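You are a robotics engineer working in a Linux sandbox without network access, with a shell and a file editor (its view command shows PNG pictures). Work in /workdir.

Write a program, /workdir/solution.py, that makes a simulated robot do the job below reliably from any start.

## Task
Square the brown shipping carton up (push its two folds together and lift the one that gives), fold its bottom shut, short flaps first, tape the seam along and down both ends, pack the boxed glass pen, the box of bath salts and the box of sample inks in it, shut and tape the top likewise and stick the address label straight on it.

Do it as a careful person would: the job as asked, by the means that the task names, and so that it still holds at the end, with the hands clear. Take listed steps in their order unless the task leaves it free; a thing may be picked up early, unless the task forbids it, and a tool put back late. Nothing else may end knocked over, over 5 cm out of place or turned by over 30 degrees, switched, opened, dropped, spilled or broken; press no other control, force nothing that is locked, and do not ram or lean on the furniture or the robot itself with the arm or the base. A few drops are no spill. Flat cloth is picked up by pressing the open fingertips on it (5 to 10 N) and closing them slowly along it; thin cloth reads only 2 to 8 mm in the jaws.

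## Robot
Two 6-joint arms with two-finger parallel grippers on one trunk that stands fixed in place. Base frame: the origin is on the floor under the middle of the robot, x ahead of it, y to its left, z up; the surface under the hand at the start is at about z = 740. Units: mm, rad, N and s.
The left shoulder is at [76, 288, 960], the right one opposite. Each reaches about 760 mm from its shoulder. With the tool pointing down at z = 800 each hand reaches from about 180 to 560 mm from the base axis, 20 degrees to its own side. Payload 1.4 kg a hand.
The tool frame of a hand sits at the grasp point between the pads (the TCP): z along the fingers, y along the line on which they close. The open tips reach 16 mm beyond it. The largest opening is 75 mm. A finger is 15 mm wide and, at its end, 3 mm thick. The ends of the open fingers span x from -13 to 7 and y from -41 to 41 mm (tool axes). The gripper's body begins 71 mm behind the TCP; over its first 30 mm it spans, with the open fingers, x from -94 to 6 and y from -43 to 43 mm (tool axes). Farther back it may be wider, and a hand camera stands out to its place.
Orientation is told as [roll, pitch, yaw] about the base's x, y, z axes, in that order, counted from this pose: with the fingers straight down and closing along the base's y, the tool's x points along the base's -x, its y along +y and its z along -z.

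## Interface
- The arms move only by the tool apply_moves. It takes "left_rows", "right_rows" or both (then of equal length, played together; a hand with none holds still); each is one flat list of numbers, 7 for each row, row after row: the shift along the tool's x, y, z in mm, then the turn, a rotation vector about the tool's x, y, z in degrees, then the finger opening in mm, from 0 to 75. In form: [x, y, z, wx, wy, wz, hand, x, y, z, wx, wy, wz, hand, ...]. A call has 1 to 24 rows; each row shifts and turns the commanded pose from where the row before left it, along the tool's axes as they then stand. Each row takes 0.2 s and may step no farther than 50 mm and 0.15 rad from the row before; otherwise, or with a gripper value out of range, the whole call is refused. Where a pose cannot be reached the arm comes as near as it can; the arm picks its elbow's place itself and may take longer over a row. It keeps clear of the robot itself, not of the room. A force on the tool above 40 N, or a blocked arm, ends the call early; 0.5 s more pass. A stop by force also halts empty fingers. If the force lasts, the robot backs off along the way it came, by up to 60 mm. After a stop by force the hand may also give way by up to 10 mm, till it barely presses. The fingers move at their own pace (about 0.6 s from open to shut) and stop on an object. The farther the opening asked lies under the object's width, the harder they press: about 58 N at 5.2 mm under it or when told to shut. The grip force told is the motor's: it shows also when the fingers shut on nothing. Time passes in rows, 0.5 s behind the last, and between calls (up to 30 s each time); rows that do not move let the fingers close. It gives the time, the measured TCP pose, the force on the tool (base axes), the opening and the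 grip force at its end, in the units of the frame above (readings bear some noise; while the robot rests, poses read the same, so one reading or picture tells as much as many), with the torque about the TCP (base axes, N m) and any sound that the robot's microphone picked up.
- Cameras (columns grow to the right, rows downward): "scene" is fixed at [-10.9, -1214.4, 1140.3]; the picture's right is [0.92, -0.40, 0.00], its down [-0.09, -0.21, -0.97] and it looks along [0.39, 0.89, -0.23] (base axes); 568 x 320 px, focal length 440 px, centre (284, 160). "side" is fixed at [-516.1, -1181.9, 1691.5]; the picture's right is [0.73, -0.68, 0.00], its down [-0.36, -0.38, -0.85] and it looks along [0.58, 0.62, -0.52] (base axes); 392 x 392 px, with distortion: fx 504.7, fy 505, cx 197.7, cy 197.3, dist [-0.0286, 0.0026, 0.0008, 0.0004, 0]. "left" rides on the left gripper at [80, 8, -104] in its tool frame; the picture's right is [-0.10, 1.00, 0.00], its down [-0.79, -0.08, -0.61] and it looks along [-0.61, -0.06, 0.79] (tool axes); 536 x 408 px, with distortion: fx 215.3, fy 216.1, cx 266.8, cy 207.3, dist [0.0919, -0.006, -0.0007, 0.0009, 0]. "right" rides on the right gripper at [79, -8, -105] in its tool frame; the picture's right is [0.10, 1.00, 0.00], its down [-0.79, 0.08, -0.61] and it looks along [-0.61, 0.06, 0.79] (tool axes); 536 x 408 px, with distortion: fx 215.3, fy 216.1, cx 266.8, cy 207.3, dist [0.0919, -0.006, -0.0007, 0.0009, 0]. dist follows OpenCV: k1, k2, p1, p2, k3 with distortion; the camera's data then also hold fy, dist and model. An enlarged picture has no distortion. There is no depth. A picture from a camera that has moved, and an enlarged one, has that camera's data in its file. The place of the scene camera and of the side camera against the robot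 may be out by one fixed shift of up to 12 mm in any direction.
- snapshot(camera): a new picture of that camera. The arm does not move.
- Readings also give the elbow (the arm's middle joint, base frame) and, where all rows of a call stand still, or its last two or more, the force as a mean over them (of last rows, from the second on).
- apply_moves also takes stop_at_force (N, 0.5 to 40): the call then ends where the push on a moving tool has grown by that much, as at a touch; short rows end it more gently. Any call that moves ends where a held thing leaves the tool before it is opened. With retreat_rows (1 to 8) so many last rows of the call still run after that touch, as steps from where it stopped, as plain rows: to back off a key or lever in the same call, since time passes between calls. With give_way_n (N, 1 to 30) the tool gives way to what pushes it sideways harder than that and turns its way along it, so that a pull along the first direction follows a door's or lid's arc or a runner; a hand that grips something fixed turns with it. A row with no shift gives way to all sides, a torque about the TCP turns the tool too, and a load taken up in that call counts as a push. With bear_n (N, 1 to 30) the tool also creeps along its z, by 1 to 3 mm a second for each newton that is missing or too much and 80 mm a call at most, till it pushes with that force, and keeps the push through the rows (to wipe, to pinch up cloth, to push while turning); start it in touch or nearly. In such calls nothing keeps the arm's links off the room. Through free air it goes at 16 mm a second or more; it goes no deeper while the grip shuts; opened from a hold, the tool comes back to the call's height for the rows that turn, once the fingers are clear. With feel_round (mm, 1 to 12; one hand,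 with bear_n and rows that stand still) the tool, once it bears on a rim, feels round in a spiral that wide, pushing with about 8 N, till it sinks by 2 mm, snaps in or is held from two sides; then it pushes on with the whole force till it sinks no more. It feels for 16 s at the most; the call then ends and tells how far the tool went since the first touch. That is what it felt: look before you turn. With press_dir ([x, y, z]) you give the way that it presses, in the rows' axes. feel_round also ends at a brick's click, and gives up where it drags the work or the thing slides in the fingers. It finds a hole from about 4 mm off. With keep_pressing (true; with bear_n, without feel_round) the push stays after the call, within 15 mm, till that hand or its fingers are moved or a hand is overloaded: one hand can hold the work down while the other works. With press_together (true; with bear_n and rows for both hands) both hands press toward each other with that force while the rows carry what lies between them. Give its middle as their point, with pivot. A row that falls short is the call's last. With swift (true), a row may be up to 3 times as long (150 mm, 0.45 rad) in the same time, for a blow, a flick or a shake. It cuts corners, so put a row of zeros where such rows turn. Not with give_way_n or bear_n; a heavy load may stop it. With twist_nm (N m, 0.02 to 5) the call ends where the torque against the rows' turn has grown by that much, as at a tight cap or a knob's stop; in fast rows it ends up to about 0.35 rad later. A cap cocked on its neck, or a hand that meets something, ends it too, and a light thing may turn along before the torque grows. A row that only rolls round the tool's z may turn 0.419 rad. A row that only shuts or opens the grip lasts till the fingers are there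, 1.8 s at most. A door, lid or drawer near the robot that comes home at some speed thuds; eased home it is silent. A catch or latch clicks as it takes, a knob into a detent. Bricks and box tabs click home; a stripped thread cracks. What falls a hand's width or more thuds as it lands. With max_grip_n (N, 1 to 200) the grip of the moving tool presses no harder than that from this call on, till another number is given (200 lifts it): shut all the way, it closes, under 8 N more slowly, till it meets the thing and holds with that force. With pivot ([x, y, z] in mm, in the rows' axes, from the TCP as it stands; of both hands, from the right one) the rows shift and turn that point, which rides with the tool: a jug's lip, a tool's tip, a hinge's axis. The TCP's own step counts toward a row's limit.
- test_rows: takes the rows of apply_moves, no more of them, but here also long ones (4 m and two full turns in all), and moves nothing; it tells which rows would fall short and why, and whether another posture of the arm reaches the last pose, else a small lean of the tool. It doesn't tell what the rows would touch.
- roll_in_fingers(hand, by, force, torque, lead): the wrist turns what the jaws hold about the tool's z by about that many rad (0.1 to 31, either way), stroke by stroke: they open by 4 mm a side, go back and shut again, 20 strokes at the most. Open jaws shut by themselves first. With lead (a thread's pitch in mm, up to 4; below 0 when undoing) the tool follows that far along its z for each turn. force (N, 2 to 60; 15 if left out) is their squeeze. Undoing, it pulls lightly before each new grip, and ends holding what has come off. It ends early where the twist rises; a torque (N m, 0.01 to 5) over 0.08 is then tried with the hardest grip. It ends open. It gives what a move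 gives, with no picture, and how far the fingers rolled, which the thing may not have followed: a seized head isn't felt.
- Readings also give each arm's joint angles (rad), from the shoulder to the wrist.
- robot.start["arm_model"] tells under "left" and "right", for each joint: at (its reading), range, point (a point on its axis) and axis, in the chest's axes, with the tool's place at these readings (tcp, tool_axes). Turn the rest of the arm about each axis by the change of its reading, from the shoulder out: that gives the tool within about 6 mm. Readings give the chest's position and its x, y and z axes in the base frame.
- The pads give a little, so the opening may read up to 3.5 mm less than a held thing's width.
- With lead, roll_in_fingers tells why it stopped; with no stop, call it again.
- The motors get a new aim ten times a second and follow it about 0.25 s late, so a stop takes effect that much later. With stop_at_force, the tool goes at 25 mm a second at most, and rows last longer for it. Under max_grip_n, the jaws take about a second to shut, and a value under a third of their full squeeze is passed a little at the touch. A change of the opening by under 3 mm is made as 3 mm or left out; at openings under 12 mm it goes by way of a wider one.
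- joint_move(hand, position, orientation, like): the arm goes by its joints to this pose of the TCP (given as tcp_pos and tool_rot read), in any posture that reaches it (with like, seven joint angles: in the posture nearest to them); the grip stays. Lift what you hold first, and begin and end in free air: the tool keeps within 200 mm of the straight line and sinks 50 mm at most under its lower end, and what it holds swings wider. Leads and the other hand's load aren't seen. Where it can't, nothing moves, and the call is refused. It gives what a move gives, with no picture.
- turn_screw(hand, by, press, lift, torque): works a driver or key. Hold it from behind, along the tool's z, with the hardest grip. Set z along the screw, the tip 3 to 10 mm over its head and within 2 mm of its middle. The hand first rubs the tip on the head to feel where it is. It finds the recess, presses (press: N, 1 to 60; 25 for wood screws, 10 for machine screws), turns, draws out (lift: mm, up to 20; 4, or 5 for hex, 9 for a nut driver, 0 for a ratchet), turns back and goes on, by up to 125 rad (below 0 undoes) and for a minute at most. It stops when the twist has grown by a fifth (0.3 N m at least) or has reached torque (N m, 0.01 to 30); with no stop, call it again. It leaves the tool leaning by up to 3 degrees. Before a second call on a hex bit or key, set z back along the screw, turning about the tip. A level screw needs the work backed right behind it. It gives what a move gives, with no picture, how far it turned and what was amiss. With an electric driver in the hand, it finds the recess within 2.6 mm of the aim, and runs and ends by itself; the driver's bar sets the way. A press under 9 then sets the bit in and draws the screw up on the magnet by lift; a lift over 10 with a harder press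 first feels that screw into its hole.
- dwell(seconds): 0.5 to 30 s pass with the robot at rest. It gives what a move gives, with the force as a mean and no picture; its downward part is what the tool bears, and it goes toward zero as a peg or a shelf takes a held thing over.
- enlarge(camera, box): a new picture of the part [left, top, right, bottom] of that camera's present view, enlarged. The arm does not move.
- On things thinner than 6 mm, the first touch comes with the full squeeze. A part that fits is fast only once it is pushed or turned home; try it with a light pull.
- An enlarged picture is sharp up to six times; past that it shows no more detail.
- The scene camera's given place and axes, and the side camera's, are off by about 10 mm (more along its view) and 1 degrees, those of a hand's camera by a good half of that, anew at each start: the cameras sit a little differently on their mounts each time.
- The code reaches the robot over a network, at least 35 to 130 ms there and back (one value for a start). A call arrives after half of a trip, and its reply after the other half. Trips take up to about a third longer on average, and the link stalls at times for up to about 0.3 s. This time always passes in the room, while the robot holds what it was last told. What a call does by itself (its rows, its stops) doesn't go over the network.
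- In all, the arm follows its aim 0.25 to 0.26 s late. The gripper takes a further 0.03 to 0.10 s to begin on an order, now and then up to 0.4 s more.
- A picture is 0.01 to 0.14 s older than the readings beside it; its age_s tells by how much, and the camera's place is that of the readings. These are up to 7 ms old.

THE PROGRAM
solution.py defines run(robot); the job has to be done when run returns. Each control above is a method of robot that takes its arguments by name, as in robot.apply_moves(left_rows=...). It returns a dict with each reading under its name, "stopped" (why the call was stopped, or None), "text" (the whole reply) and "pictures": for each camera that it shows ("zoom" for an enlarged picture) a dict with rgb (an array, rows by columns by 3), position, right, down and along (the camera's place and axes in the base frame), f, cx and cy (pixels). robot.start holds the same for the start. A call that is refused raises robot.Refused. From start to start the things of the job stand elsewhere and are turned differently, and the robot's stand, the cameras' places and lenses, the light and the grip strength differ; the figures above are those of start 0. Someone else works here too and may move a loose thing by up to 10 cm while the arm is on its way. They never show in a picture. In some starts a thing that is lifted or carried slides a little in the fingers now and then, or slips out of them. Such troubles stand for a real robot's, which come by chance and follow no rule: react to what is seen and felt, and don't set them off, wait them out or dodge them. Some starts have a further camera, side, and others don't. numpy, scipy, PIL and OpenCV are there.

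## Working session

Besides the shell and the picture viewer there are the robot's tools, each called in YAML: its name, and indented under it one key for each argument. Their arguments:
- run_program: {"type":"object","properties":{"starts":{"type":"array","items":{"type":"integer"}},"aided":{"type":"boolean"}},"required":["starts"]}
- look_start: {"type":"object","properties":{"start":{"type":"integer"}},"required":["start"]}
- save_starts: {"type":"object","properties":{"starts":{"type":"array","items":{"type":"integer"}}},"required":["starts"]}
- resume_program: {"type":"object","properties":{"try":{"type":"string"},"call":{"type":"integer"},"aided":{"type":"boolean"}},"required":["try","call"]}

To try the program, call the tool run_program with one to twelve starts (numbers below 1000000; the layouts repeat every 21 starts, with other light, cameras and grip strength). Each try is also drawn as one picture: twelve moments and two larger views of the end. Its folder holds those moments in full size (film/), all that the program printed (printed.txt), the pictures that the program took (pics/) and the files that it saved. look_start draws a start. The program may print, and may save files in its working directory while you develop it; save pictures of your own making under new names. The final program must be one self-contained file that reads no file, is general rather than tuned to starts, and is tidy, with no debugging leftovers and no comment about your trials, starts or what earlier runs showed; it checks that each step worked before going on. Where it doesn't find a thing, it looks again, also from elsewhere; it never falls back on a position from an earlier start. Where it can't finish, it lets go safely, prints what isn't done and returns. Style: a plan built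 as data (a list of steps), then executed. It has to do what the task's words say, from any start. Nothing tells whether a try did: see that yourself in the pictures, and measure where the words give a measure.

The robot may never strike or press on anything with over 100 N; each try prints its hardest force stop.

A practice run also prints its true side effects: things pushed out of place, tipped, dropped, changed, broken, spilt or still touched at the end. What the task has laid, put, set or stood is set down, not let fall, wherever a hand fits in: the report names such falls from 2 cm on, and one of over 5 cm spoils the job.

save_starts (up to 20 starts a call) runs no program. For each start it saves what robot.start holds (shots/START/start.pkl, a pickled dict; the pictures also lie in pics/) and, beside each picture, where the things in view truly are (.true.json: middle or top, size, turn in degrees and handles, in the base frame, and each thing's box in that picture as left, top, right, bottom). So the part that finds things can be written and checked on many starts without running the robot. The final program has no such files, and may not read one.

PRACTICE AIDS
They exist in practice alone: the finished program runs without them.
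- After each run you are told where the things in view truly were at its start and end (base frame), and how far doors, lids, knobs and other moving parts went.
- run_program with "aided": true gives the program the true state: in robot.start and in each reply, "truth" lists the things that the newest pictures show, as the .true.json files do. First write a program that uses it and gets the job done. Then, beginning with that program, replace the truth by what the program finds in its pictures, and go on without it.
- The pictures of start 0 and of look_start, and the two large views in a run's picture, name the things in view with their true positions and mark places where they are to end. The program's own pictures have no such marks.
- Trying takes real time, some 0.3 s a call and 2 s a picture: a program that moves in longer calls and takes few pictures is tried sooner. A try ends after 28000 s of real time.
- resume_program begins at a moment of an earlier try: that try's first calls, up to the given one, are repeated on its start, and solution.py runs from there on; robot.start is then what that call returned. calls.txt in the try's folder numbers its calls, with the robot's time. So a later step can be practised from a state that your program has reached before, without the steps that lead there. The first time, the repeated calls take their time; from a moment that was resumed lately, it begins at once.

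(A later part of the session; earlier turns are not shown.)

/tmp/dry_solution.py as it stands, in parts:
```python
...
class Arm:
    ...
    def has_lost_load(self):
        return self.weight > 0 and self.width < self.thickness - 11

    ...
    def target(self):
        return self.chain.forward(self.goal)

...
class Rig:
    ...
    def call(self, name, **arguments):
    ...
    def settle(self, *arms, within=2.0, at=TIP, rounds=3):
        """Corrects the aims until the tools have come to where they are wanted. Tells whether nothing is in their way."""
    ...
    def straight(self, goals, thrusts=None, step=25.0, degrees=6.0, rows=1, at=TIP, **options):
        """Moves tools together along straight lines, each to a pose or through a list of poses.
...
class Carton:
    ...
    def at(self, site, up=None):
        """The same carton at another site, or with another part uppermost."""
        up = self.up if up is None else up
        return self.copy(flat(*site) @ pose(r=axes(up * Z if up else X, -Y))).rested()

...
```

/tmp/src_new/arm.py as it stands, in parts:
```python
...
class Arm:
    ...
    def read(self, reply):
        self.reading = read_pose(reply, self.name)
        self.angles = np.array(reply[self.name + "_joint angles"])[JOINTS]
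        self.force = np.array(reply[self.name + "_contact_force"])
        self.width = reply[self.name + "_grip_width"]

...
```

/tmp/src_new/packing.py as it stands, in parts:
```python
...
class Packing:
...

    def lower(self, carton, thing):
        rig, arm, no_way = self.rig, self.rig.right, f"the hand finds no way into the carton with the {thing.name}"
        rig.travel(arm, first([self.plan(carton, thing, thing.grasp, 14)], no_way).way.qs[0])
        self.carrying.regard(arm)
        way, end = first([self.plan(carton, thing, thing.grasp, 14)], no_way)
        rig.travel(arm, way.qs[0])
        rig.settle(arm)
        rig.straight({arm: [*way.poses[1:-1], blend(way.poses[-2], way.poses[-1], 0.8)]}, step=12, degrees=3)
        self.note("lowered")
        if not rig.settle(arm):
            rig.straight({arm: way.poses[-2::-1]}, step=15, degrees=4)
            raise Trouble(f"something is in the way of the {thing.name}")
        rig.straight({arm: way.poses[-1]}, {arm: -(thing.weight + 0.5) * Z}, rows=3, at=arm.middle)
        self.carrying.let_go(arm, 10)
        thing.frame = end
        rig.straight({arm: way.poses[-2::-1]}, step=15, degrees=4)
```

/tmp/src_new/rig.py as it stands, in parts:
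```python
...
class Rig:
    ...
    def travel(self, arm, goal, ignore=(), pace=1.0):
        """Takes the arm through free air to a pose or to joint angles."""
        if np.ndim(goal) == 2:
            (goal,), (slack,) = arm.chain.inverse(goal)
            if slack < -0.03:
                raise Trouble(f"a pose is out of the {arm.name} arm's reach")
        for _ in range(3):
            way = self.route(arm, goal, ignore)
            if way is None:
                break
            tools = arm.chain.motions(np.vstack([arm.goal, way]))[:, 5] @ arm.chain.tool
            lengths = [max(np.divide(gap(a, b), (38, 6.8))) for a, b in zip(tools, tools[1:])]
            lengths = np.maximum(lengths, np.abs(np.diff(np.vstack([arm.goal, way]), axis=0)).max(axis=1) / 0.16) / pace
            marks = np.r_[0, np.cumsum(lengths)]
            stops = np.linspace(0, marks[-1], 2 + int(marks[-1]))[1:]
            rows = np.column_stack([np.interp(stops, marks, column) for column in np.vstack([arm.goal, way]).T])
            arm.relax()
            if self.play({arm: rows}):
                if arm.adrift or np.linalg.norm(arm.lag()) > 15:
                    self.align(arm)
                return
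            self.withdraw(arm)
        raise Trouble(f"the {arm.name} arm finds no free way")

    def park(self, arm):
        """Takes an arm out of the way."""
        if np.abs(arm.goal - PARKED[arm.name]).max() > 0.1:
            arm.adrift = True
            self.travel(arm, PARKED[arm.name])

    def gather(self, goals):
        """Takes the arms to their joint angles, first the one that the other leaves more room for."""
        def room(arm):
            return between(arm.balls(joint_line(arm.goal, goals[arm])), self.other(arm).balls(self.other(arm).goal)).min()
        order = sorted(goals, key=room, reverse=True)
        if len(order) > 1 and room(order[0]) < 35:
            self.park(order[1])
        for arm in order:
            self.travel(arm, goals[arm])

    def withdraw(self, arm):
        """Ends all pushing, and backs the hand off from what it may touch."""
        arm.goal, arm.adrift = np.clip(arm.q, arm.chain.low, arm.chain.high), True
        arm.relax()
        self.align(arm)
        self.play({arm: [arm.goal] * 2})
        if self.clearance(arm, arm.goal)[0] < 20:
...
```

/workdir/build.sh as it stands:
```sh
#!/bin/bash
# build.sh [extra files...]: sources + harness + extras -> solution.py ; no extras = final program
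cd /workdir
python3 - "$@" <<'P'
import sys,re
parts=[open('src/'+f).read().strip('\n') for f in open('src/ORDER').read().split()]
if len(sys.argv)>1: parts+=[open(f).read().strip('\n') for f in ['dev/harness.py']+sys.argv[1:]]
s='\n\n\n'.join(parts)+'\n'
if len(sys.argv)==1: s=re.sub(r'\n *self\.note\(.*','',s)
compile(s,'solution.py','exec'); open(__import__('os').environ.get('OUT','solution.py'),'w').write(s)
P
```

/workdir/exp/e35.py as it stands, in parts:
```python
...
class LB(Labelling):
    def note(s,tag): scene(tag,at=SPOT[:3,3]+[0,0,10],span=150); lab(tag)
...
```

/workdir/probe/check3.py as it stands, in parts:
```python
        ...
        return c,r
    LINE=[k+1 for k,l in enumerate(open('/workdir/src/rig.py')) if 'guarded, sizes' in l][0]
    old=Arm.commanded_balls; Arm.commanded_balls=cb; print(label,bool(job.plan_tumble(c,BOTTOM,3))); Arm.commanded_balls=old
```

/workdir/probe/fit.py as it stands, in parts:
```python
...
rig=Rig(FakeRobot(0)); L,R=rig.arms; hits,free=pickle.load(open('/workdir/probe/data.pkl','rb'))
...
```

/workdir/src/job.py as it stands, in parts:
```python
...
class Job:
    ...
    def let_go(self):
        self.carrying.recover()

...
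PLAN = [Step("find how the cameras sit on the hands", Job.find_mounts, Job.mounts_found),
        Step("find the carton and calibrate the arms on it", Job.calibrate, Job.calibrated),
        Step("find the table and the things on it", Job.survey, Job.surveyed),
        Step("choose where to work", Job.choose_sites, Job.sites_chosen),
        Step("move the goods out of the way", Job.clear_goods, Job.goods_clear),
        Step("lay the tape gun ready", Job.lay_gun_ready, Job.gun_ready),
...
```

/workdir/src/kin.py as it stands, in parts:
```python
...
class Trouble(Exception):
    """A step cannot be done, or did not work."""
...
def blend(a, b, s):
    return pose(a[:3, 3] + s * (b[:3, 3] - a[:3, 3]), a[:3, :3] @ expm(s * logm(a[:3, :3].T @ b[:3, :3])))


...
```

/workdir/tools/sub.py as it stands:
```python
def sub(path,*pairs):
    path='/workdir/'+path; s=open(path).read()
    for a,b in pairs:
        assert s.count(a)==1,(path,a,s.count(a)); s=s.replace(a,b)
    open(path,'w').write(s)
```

```bash
cd /workdir && python3 - <<'E'
exec(open('/workdir/tools/sub.py').read())
sub('src/rig.py',("""        order = sorted(goals, key=room, reverse=True)
        if len(order) > 1 and room(order[0]) < 35:
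            self.park(order[1])
        for arm in order:
            self.travel(arm, goals[arm])
""","""        order = sorted(goals, key=room, reverse=True)
        if len(order) > 1:
            with suppress(Trouble):
                if room(order[0]) < 35:
                    self.park(order[1])
                for arm in order:
                    self.travel(arm, goals[arm])
                return
            self.park(order[0])
        for arm in order[::-1]:
            self.travel(arm, goals[arm])
"""),
('first the one that the other leaves more room for."""','first the one that the other leaves more room for, or else the other way round."""'),
("""            if way is None:
                break
            tools =""","""            if way is None:
                continue
            tools ="""))
E
cat src/kin.py | head -60; cat src/arm.py
```

```text
import re
from collections import namedtuple
from contextlib import contextmanager, suppress
from functools import cached_property, partial
from itertools import chain, product, tee

import cv2
import numpy as np
from scipy.ndimage import gaussian_filter1d, map_coordinates
from scipy.spatial.transform import Rotation

# ----------------------------------------------------------------------------------------------------------------------
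# Geometry
# ----------------------------------------------------------------------------------------------------------------------

TABLE = 740.0
DOWN = np.diag([-1.0, 1.0, -1.0])
X, Y, Z = np.eye(3)
SIGNS = np.mgrid[-1:2:2, -1:2:2, -1:2:2].reshape(3, -1).T
BOX_EDGES = np.array([[corner, corner | bit] for bit in (4, 2, 1) for corner in range(8) if not corner & bit])


class Trouble(Exception):
    """A step cannot be done, or did not work."""


def first(results, what):
    """The first of these results that is not None."""
    for result in results:
        if result is not None:
            return result
    raise Trouble(what)


def unit(v):
    v = np.asarray(v, float)
    return v / np.linalg.norm(v, axis=-1, keepdims=True)


def skew(w):
    return np.array([[0, -w[2], w[1]], [w[2], 0, -w[0]], [-w[1], w[0], 0]])


def expm(w):
    angle = np.sqrt(w @ w)
    if angle < 1e-12:
        return np.eye(3)
    k = skew(w / angle)
    return np.eye(3) + np.sin(angle) * k + (1 - np.cos(angle)) * (k @ k)


def logm(r):
    w = np.array([r[2, 1] - r[1, 2], r[0, 2] - r[2, 0], r[1, 0] - r[0, 1]]) / 2
    sine, cosine = np.sqrt(w @ w), (r[0, 0] + r[1, 1] + r[2, 2] - 1) / 2
    if cosine < -0.99:
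        return Rotation.from_matrix(r).as_rotvec()
    return w * (np.arctan2(sine, cosine) / sine if sine > 1e-9 else 1.0)


def rot(axis, degrees):
# ----------------------------------------------------------------------------------------------------------------------
# The arms
# ----------------------------------------------------------------------------------------------------------------------

HANDS = ("left", "right")
JOINTS = [0, 1, 3, 4, 5, 6]
STIFFNESS = np.array([80.0, 80, 80, 10, 10, 10])                  # N m per rad
FRICTION = np.radians([0.28, 0.12, 0.5, 0.35, 0.45, 0.44])        # how far a moving joint trails its aim
BINDING = np.radians([0, 0.072, 0, 0.14, 0.2, 0])                 # and how much farther for each N m that it bears
PLAY = np.radians([0.11, 0.045, 0.05, 0.04, 0.03, 0.07])          # how far a link trails its motor
SAG = np.radians([0, 0.045, 0, 0.3, 0.3, 0.3])                    # how far a link bends beyond its motor for each N m
LINK_MASSES = np.array([1.4, 1.0, 0.45, 0.4, 0.9])
DRIFT = np.array([[4.3, 0, -0.75], [0, -2.0, 0], [0, 0.45, 0]])   # mm by which the tool shifts per degree of the wrist's offsets
ERROR_SPREAD = np.r_[0.5, 0.5, 0.5, 3, 3, 3, 3, 3, 4, 0.3, 0.3, 0.7, 0.7, 0.7, 0.3, 0.3, 0.3]   # joints, base, camera mount
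FINGER = np.array([[-37.7, 0, -30], [-25.4, 0, -10], [-12.3, 0, 8], [-4, 0, 16], [6.2, 0.9, 16], [6.6, 2.7, 8],
                   [6, 6.7, -12], [6.6, 11, -24], [6.6, 16.1, -36], [5.9, 22, -48]])
FINGER_BASES = (np.array([[6.1, 22.6, -56], [6, 24.2, -70], [-25, 24.4, -70]]),
                np.array([[7.9, 22.8, -56], [6.4, 24, -62], [-25, 24, -62]]))
FINGER_BALLS = np.array([[3, 1.5, 12, 4], [-3, 1.5, 12, 4], [1, 2.5, 3, 5], [-10, 2.5, 3, 5], [0, 4, -10, 6],
                         [-18, 4, -10, 6], [-2, 7, -26, 8], [-26, 6, -26, 8], [-6, 11, -42, 12], [-36, 10, -44, 12],
                         [-6, 12, -60, 12], [-32, 12, -60, 12], [-58, 12, -60, 12], [-82, 12, -62, 12]])
PALM_BALLS = np.array([[x, y, -86, 18] for x in (-78, -44, -10) for y in (-27, 0, 27)]
                      + [[-44, 0, -120, 36], [5, 0, -123, 9], [28, 0, -119, 9], [52, 0, -115, 9], [84, 0, -110, 22]])
# The balls as which the robot's guard against collisions takes an arm: on its links (at zero angles, from its foot), palm and fingers
GUARD_LINK_OF = np.array([1, 1, 1, 1, 2, 2, 2, 2, 2, 2, 2, 3, 3, 4])
GUARD_LINKS = np.array([[8, 0, 56, 60], [25, 0, 177, 36], [20, 0, 253, 50], [18, 0, 313, 53], [21, 18, 304, 45], [-30, 29, 330, 57],
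                        [-30, -30, 331, 56], [-42, 0, 405, 38], [-42, 0, 454, 38], [-41, 0, 509, 43], [-40, 0, 547, 51],
                        [-45, 0, 565, 49], [-106, 0, 621, 39], [-43, 0, 629, 39]])
GUARD_PALM = np.array([[-44, 0, -151, 31], [-96, 0, -68, 4], [11, 10, -85, 7], [11, -10, -85, 7], [94, 0, -120, 8]])
GUARD_FINGER = np.array([[3, 4, 14, 4], [-26, 5, -4, 2], [0, 24, -57, 7], [-86, 18, -59, 11]])
TIP = np.array([1.0, 0, 16])
TIP_CORNERS = np.vstack([FINGER[2:6], FINGER[4:6] * [1, -1, 1]]) - TIP


def both_fingers(balls, opening):
    finger = balls + [0, opening / 2, 0, 0]
    return np.stack([finger, finger * [1, -1, 1, 1]], axis=1).reshape(-1, 4)


def read_pose(reply, name):
    return pose(reply[name + "_tcp_pos"], Rotation.from_euler("xyz", reply[name + "_tool_rot"]).as_matrix() @ DOWN)


class Arm:
    """One arm. Its angles are those of its links; the motors read them with the errors found by calibration."""

    def __init__(self, name, start):
        self.name, self.side = name, 1 if name == "left" else -1
        model, chest = start["arm_model"][name], pose(start["chest position"], np.array(start["chest axes"]).T)
        tool = np.array(model["tool_axes"])
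        low, high = np.array(model["range"])[JOINTS].T
        self.motors = Chain(np.array(model["at"])[JOINTS], apply(chest, np.array(model["point"])[JOINTS]),
                            np.array([chest[:3, :3] @ unit(model["axis"][j]) for j in JOINTS]),
                            chest @ pose(model["tcp"], axes(tool[2], tool[0])), low, high)
        self.mount = pose([79.2, 7.7 * self.side, -104.5], axes([-0.61, -0.06 * self.side, 0.79], [-0.1 * self.side, 1, 0]))
        self.lens, self.grey = Picture(start["pictures"][name]), np.array([128.0, 126, 116])
        self.grip, self.mounted = 75.0, False
        self.adrift = False                                       # whether the robot's commanded pose may differ from the one sent
        self.unload()
        self.way = np.zeros(6)
        self.errors = np.zeros(len(ERROR_SPREAD))
        self.read(start)
        self.calibrate(self.errors)
        self.resume()

    def read(self, reply):
        self.reading = read_pose(reply, self.name)
        self.angles = np.array(reply[self.name + "_joint angles"])[JOINTS]
        self.force = np.array(reply[self.name + "_contact_force"])
        self.width = reply[self.name + "_grip_width"]

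    def unload(self):
        """The hand holds nothing. A load has balls that fill it and a middle, in the tool's frame, a weight and a thickness."""
        self.held, self.middle, self.weight, self.thickness = np.zeros((0, 4)), np.zeros(3), 0.0, 0.0

    def has_lost_load(self):
        return self.weight > 0 and self.width < self.thickness - 11

    @contextmanager
    def supposing(self, **state):
        """For planning, lets the arm be in another state for a while."""
        before = {name: getattr(self, name) for name in state}
        vars(self).update(state)
        try:
            yield
        finally:
            vars(self).update(before)

    def resume(self):
        """Takes the place where the arm stands as its aim."""
        self.sent, self.goal, self.way = self.reading, self.q, np.zeros(6)
        self.relax()

    def relax(self):
        """Drops the pushes and the corrections that its aim holds."""
        self.lead, self.push, self.thrust = np.zeros(6), np.zeros(6), np.zeros(3)

    def base(self, errors):
        foot = pose(self.motors.points[0])
        return foot @ twist(np.r_[errors[6:11], 0]) @ inv(foot)

    def calibrate(self, errors):
        if hasattr(self, "goal"):
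            self.goal = self.links(self.goal - self.offset(self.goal, self.errors), errors)
        self.errors, m, base = errors, self.motors, self.base(errors)
        offset, margin = np.radians(errors[:6]), np.array([0.1, 0.1, 0.08, 0.05, 0.05, 0.06])
        self.chain = Chain(m.q0, apply(base, m.points), m.spins @ base[:3, :3].T, base @ m.tool,
                           np.maximum(m.low + np.maximum(offset, 0) + margin, [-9, -9, 0.5, -9, -9, -9]), m.high + np.minimum(offset, 0) - margin)
        self.camera = self.mount @ twist(errors[11:])
        p = self.chain.points
        crook = p[2] + 60 * unit(unit(p[2] - p[1]) + np.cross(unit(p[3] - p[2]), self.chain.spins[2]))
        links = [(1, p[1] + s * (p[2] - p[1]), 42) for s in (0, 0.25, 0.5, 0.75, 1)]
        links += [(2, crook + s * (p[3] - crook), radius) for s, radius in zip(np.linspace(0, 1, 6), (70, 70, 56, 38, 38, 38))]
        wrist = p[5] + self.chain.spins[5] * np.dot(p[4] - p[5], self.chain.spins[5])
        links += [(3, p[3], 42), (3, (p[3] + p[4]) / 2, 38), (3, wrist + 58 * unit(p[4] - wrist), 40), (4, wrist, 42)]
        self.link_of = np.array([j for j, _, _ in links])
        self.link_balls = np.array([[*centre, radius] for _, centre, radius in links])

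    def offset(self, q, errors):
        """How far links at these angles, or at rows of them, stand from what their motors read."""
        jacobians = self.motors.jacobians(q)[1] * np.c_[[1, 1, 1, 1300, 1300, 1300]]
        drift = np.r_[errors[3:6] @ DRIFT * [1, self.side, 1], 0, 0, 0]
        shifts = drift @ np.linalg.solve(jacobians @ jacobians.swapaxes(1, 2) + 2500 * np.eye(6), jacobians)
        return np.radians(errors[:6]) + shifts.reshape(np.shape(q))

    def links(self, bent, errors):
        q = bent + self.offset(bent, errors)
        for _ in range(2):
            q = 0.25 * q + 0.75 * (bent + self.offset(q, errors))
        return q

    def torques(self, q):
        """What each joint bears of the weight of the arm and its load, in N m."""
        m = self.motors
        links = m.motions(q)[0]
        p = (links[:, :3, :3] @ m.points[..., None])[..., 0] + links[:, :3, 3]
        spins = (links[:, :3, :3] @ m.spins[..., None])[..., 0]
        middles = np.vstack([(p[1:4] + p[2:5]) / 2, p[5], apply(links[5] @ m.tool, [[-30, 0, -90], self.middle])])
        masses = np.triu(np.ones((6, 6)), -1) * np.r_[LINK_MASSES, self.weight / 9.81]
        moment = masses @ middles - masses.sum(axis=1, keepdims=True) * p
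        return 9.81e-3 * (moment[:, 0] * spins[:, 1] - moment[:, 1] * spins[:, 0])

    @property
    def bent(self):
        """The links' angles, but for the calibrated offsets."""
        return self.angles + SAG * self.torques(self.angles) - PLAY * self.way

    @property
    def q(self):
        return self.links(self.bent, self.errors)

    @property
    def tool(self):
        return self.chain.forward(self.q)

    @property
    def target(self):
        return self.chain.forward(self.goal)

    def aim(self, q):
        """The pose to command so that the links come to these angles."""
        motor = q - self.offset(q, self.errors)
        torques = self.torques(motor)
        motor = motor - SAG * torques + (FRICTION + BINDING * np.abs(torques) + PLAY) * self.way + self.lead + self.push
        motor = motor + self.bend_for(q, self.weight * Z, self.middle)
        return self.motors.forward(np.clip(motor, self.motors.low + 0.01, self.motors.high - 0.01))

    def bend_for(self, q, force, at=TIP):
        """How far the joints' aims must lie ahead for a point of the tool to push with this force."""
        tools, jacobians = self.chain.jacobians(q)
        forces = np.broadcast_to(force, (len(tools), 3))
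        wrenches = np.hstack([forces, np.cross(tools[:, :3, :3] @ at, forces)])
        return (wrenches[:, None] @ jacobians).reshape(np.shape(q)) * 1e-3 / STIFFNESS

    def lag(self, at=TIP):
        """How far a point of the tool is from where it is wanted."""
        return apply(self.target, at) - apply(self.tool, at)

    def stiffness(self, way):
        """The force in N that it takes to shift the fingertips by a mm in a direction, against the give of the joints."""
        return 1e-3 / (self.bend_for(self.goal, way) ** 2 @ STIFFNESS)

    def opening(self, grip):
        return max(self.grip, self.thickness) if grip is None else grip

    def hand_balls(self, grip=None):
        """The balls that fill the hand, those of the fingertips last."""
        return np.vstack([PALM_BALLS, both_fingers(FINGER_BALLS[::-1], self.opening(grip))])

    def balls(self, qs, grip=None):
        """Centres and radii of the balls that fill the arm, the hand and what it holds, for rows of angles."""
        return self.chain.carry(qs, self.link_of, self.link_balls, np.vstack([self.held, self.hand_balls(grip)]))

    @cached_property
    def guard_balls(self):
        from_zero = np.linalg.inv(self.motors.motions(np.zeros(6))[0]) @ pose(self.motors.points[0])
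        return np.vstack([moved(from_zero[link], ball[None]) for link, ball in zip(GUARD_LINK_OF, GUARD_LINKS)])

    def commanded_balls(self, qs, grip=None):
        """The balls as the robot's own guard against collisions takes them: by the motors' aims, and without the load."""
        aims = qs - self.offset(qs, self.errors) + (self.bend_for(qs, self.weight * Z, self.middle) if self.weight else 0)
        return self.motors.carry(aims, GUARD_LINK_OF, self.guard_balls, np.vstack([GUARD_PALM, both_fingers(GUARD_FINGER, self.opening(grip))]))

    def hand_box(self, q, margin):
        """An upright box around the wrist and the open hand at these angles."""
        (centres,), radii = self.balls(q, 75)
        centres, reach = centres[11:], radii[11:, None] + margin
        return Box(pose(), (centres - reach).min(axis=0), (centres + reach).max(axis=0))

    def finger_outline(self, opening):
        """The outline of both fingers as the hand's camera sees it, in the tool's frame, dark on its right."""
        outlines = []
        for base, side in zip(FINGER_BASES, (self.side, -self.side)):
            points = (np.vstack([FINGER, base]) + [0, opening / 2, 0]) * [1, side, 1]
            outlines.append(points if side > 0 else points[::-1])
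        return outlines

    def find_mount(self, picture):
        """Finds where the camera sits on the hand from the outline of the open fingers."""
        outline = apply(inv(self.mount), np.vstack([chain_of(o) for o in self.finger_outline(self.width)]))
        darkness, picture.hidden[:] = -picture.rgb.mean(axis=2) / 70, False
        index, part = along(outline, 6)
        way = outline[index, 1] - outline[index, 0]
        points = outline[index, 0] + part[:, None] * way
        normal = (picture.project(points + 0.01 * way) - picture.project(points))[:, ::-1] * [-1, 1]
        normal *= 3 / np.linalg.norm(normal, axis=1, keepdims=True)
        shifts = np.mgrid[-14:14.1:1, -14:14.1:1, -21:21.1:1.5].reshape(3, -1).T
        pixels = picture.project((points - shifts[:, None]).reshape(-1, 3)).reshape(len(shifts), -1, 2)
        soft = cv2.GaussianBlur(darkness, (0, 0), 1)
        contrast = np.clip(sample(soft, pixels + normal) - sample(soft, pixels - normal), -0.5, 0.5).mean(axis=1)
        x = np.r_[shifts[contrast.argmax()], 0, 0, 0]
        for search, scale in ((4, 0.8), (3, 0.5), (2, 0.3)):
            edges = Edges(picture, darkness, apply(inv(twist(x)), outline), search, 0.05, spacing=3)
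            x, _ = solve(lambda x: edges.residuals(apply(inv(twist(x)), outline)), x, [6, 6, 8, 0.35, 0.35, 0.35], scale=scale)
        if edges.support(apply(inv(twist(x)), outline)).sum() > 0.65 * edges.expected.sum():
            self.mount, self.mounted = self.mount @ twist(x), True
            self.calibrate(self.errors)
        return self.mounted

    def own_mask(self, picture):
        """The pixels of the hand's camera that show the hand itself."""
        mask = np.zeros((picture.height, picture.width), np.uint8)
        corners = np.array([[x, y, z] for x in (8, -94) for y in (-46, 46) for z in (-60, -104)])
        for points in self.finger_outline(self.width) + [corners]:
            pixels = picture.project(apply(inv(self.camera), points))
            cv2.fillConvexPoly(mask, cv2.convexHull(pixels.round().astype(np.int32)), 1)
        return cv2.dilate(mask, np.ones((9, 9), np.uint8)) > 0

    def aimed(self, eyes, at, rolls, above):
        """The tool's poses that put its camera at these eyes, with a point so many degrees above the picture's middle."""
        sights = unit(at - eyes)
        rights = unit(np.cross(unit((at - self.chain.points[0]) * [1, 1, 0]) + 0.6 * Z, sights))
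        turns = np.stack([rights, np.cross(sights, rights), sights], axis=-1) @ spun(Z, np.radians(rolls)) @ spun(X, -np.radians(above))
        return poses_of(eyes, turns) @ inv(self.camera)

    def follow(self, poses):
        """Joint angles along a row of poses, or None where the arm cannot follow it."""
        qs, slack = self.chain.inverse(poses)
        return qs if slack.min() > -0.03 and np.abs(np.diff(np.vstack([self.goal, qs]), axis=0)).max() < 0.7 else None
```

```bash
cd /workdir && python3 - <<'E'
exec(open('/workdir/tools/sub.py').read())
sub('src/packing.py',("""    def lower(self, carton, thing):
""","""    def lower(self, carton, thing):
        \"\"\"Takes a thing down to its seat and the hand out again. One that slips out on the way down is left where it comes to lie.\"\"\"
"""),
("""        rig.straight({arm: [*way.poses[1:-1], blend(way.poses[-2], way.poses[-1], 0.8)]}, step=12, degrees=3)
        self.note("lowered")
        if not rig.settle(arm):
            rig.straight({arm: way.poses[-2::-1]}, step=15, degrees=4)
            raise Trouble(f"something is in the way of the {thing.name}")
        rig.straight({arm: way.poses[-1]}, {arm: -(thing.weight + 0.5) * Z}, rows=3, at=arm.middle)
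        self.carrying.let_go(arm, 10)
        thing.frame = end
        rig.straight({arm: way.poses[-2::-1]}, step=15, degrees=4)
""","""        try:
            rig.straight({arm: [*way.poses[1:-1], blend(way.poses[-2], way.poses[-1], 0.8)]}, step=12, degrees=3)
            self.note("lowered")
            seated = rig.settle(arm)
            if seated:
                rig.straight({arm: way.poses[-1]}, {arm: -(thing.weight + 0.5) * Z}, rows=3, at=arm.middle)
        except Trouble:
            rig.call("dwell", seconds=1)
            seated = arm.has_lost_load()
        if seated:
            self.carrying.let_go(arm, 10)
            thing.frame = end
        rig.straight({arm: [*(at for at in way.poses[-2:0:-1] if at[2, 3] > arm.target[2, 3]), way.poses[0]]}, step=15, degrees=4)
        if not seated:
            raise Trouble(f"something is in the way of the {thing.name}")
"""))
sub('src/kin.py',("import re\n",'''"""Squares up a flat shipping carton, shuts and tapes its bottom, packs three boxes, shuts and tapes its top, and labels it.

The job is the list PLAN at the end of this file: each step has a method that does it and one that checks it.
Lengths are in mm and forces in N; joint angles are in rad and all other angles in degrees."""

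import re
'''))
E
cat src/cam.py src/fit.py | head -150; P=2 T=4 tools/dr.sh 3 15
```

```text
# ----------------------------------------------------------------------------------------------------------------------
# Pictures, and fitting models to them
# ----------------------------------------------------------------------------------------------------------------------

HUES = {"card": (54, 20, 0.32), "red": (2, 26, 0.6), "purple": (-62, 25, 0.55), "yellow": (79, 11, 0.8),
        "teal": (-176, 25, 0.6)}                                  # the tint's angle, its leeway and its strength


class Picture:
    """One picture with its lens. Points are given in the camera's frame: x right, y down, z ahead."""

    def __init__(self, data):
        self.rgb = np.asarray(data["rgb"], np.float32)
        self.height, self.width = self.rgb.shape[:2]
        self.focal = np.array([data["f"], data.get("fy", data["f"])])
        self.centre = np.array([data["cx"], data["cy"]]) - 0.5
        self.dist = np.array(data.get("dist", np.zeros(5)), float)
        self.read = pose(data["position"], axes(data["along"], data["right"]))
        self.frame, self.hidden, self.likes = self.read, np.zeros(self.rgb.shape[:2], bool), {}

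    def project(self, points):
        points = np.atleast_2d(points)
        xy = points[:, :2] / np.maximum(points[:, 2:], 1.0)
        xy *= np.minimum(1, 2.2 / np.maximum(np.linalg.norm(xy, axis=1, keepdims=True), 1e-9))
        x, y = xy.T
        k1, k2, p1, p2, k3 = self.dist
        r2 = x * x + y * y
        radial = 1 + r2 * (k1 + r2 * (k2 + r2 * k3))
        bent = np.column_stack([x * radial + 2 * p1 * x * y + p2 * (r2 + 2 * x * x),
                                y * radial + p1 * (r2 + 2 * y * y) + 2 * p2 * x * y])
        return bent * self.focal + self.centre

    def rays(self, pixels):
        matrix = np.array([[self.focal[0], 0, self.centre[0]], [0, self.focal[1], self.centre[1]], [0, 0, 1]])
        stop = (cv2.TERM_CRITERIA_COUNT, 20, 0)
        xy = cv2.undistortPointsIter(np.asarray(pixels, float).reshape(-1, 1, 2), matrix, self.dist, None, None, stop)
        return np.column_stack([xy.reshape(-1, 2), np.ones(len(xy))])

    def inside(self, pixels, border=2):
        return ((pixels >= border) & (pixels <= [self.width - 1 - border, self.height - 1 - border])).all(axis=-1)

    def pixels(self, points):
        """Where points of the base frame appear."""
        points = np.asarray(points, float)
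        return self.project(apply(inv(self.frame), points.reshape(-1, 3))).reshape(points.shape[:-1] + (2,))

    def on_plane(self, pixels, height):
        """The points of a level plane that these pixels show."""
        rays = self.rays(pixels) @ self.frame[:3, :3].T
        return self.frame[:3, 3] + rays * ((height - self.frame[2, 3]) / np.minimum(rays[:, 2], -1e-3))[:, None]

    def cover(self, own, balls):
        """Notes which pixels are hidden: by the camera's own hand, or by these balls."""
        v, u = np.mgrid[2:self.height + 2:4, 2:self.width + 2:4]
        rays, centres = unit(self.rays(np.column_stack([u.ravel(), v.ravel()]))), apply(inv(self.frame), balls[:, :3])
        behind = ((centres ** 2).sum(axis=1) - np.maximum(rays @ centres.T, 0) ** 2 < (balls[:, 3] + 5) ** 2).any(axis=1)
        self.hidden = own | np.kron(behind.reshape(u.shape), np.ones((4, 4), bool))[:self.height, :self.width]

    def clear(self, pixels):
        """Which pixels lie in the picture and are not hidden."""
        u, v = np.moveaxis(np.clip(pixels.round().astype(int), 0, [self.width - 1, self.height - 1]), -1, 0)
        return self.inside(pixels) & ~self.hidden[v, u]

    def shows(self, points):
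        """Which points of the base frame are in view."""
        return self.clear(self.pixels(points)) & ((points - self.frame[:3, 3]) @ self.frame[:3, 2] > 15)

    def find_grey(self):
        """The colour of the bare table, or None where too little of it is in view."""
        v, u = np.mgrid[2:self.height:5, 2:self.width:5].reshape(2, -1)
        x, y, _ = self.on_plane(np.column_stack([u, v]), TABLE).T
        colours = np.log(cv2.blur(self.rgb, (5, 5))[v, u] + 4)
        tints = -np.diff(colours, axis=1)
        bare = (x > 250) & (x < 750) & (np.abs(y + 150) < 650) & ~self.hidden[v, u] & (colours.mean(axis=1) > 4.2)
        bare &= (np.abs(tints[:, 0] - 0.02) < 0.13) & (np.abs(tints[:, 1] - 0.08) < 0.17)
        return np.exp(np.median(colours[bare], axis=0)) if bare.sum() > 400 else None

    @cached_property
    def colour(self):
        """The picture in units of the table's colour."""
        return ((self.rgb + 4) / self.grey).astype(np.float32)

    @cached_property
    def tint(self):
        """The logarithms of red over green and of green over blue."""
        return -np.diff(np.log(cv2.GaussianBlur(self.colour, (0, 0), 0.8)), axis=2)

    @cached_property
    def warmth(self):
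        return self.colour[..., 0] - self.colour[..., 2]

    @cached_property
    def brightness(self):
        """The logarithm of the brightness, 0 for the table."""
        return np.log(self.colour.mean(axis=2))

    def like(self, colour):
        """How much each pixel has this colour, from 0 to 1."""
        if colour not in self.likes:
            if colour == "white":
                like = np.clip(self.brightness + 0.5, 0, 1.2)
            elif colour == "grey":
                like = np.clip(1.2 - np.linalg.norm(self.tint, axis=2) / 0.25, 0, 1) * np.clip(2 + 2.5 * self.brightness, 0, 1)
            else:
                hue, leeway, full = HUES[colour]
                strength, aside = np.moveaxis(self.tint @ rot(Z, hue)[:2, :2], -1, 0)
                like = np.clip(strength / full, 0, 1) * np.clip(3 - 2.5 * np.degrees(np.arctan2(np.abs(aside), strength)) / leeway, 0, 1)
            self.likes[colour] = like.astype(np.float32)
        return self.likes[colour]


def sample(image, pixels):
    return map_coordinates(image, [pixels[..., 1], pixels[..., 0]], order=1, mode="nearest")
def solve(residuals, x, sigma, centre=None, scale=1.0, rounds=6):
    """Robust least squares with a Gaussian prior. Gives the solution and its covariance."""
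    x, sigma = np.array(x, float), np.asarray(sigma, float)
    centre = np.zeros(len(x)) if centre is None else np.asarray(centre, float)
    steps = np.diag(np.minimum(sigma, 1.0) * 1e-3)
    for _ in range(rounds):
        r = residuals(x)
        jac = np.column_stack([(residuals(x + s) - r) / s.max() for s in steps])
        step = np.zeros(len(x))
        for _ in range(5):
            weight = 1 / (1 + ((r + jac @ step) / scale) ** 2) / scale ** 2 / 4
            normal = jac.T @ (jac * weight[:, None]) + np.diag(sigma ** -2.0)
            step = -np.linalg.solve(normal, jac.T @ (weight * r) + (x - centre) / sigma ** 2)
        x += step
        if np.abs(step).max() < 0.02:
            break
    return x, np.linalg.inv(normal)


def along(segments, spacing):
    """Evenly spread places on line segments, as segment numbers and fractions."""
    counts = np.maximum(2, np.linalg.norm(segments[:, 1] - segments[:, 0], axis=1) / spacing).astype(int)
    return np.repeat(np.arange(len(segments)), counts), np.concatenate([(np.arange(n) + 0.5) / n for n in counts])


class Edges:
    """Where the edges of a model are found in a picture.

    Segments are given in the camera's frame. With sign 1 the feature is higher on the right of a segment
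    as the picture shows it, with -1 on its left, with 0 on either side. Of two edges, the one nearer to the aim
    is taken, which lies so many pixels to the right."""

    def __init__(self, picture, feature, segments, search, least, sign=1, spacing=5.0, hidden=None, aim=0):
        self.picture = picture
        index, part = along(segments, spacing)
        a, b = segments[index, 0], segments[index, 1]
        points = a + part[:, None] * (b - a)
[3] sites{1:[450,-165,3],-1:[430,-170,3],0:[410.0,-200.0,-5.0]}{1:40,-1:40}{1:[450.0,-165.0,3.0],-1:[430.0,-170.0,3.0]}[450-1653]
Done.
3 dry: robot s 1089 cpu s 79
[15] sites{1:[420,-180,3],-1:[430,-185,3],0:[320.0,-230.0,3.0]}{1:40,-1:40}{1:[330.0,-270.0,3.0],-1:[340.0,-215.0,-5.0]}[420-1803]
Done.
15 dry: robot s 1224 cpu s 439
```

```bash
cd /workdir && ./build.sh && grep -n "note(\|TAP\|truth\|open(\|print(" solution.py; wc -l solution.py; md5sum solution.py; rm -rf src_old_104; cp -r src src_old_104
```

```text
2679:TAPING_GRASPS = [gun_grasp(True, lean) for lean in (-12, -6, 0)]
2777:    def plan_taping(self, carton, grasps=TAPING_GRASPS):
2874:        costs = self.carrying.rate(right, gun, spots, TAPING_GRASPS).max(axis=1) + self.crowding(gun, spots) / 3 + self.crowding(gun, spots, 80) / 20
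2881:        within_reach = np.isfinite(self.carrying.rate(self.rig.right, gun, gun.frame, TAPING_GRASPS)).all()
3145:            print(f"{step.name}: {trouble}")
3155:    print("Not done: " + "; ".join(step.name for step in undone) if undone else "Done.")
3155 solution.py
06d17d63d854bc608dc5828a3ca3b105  solution.py
```

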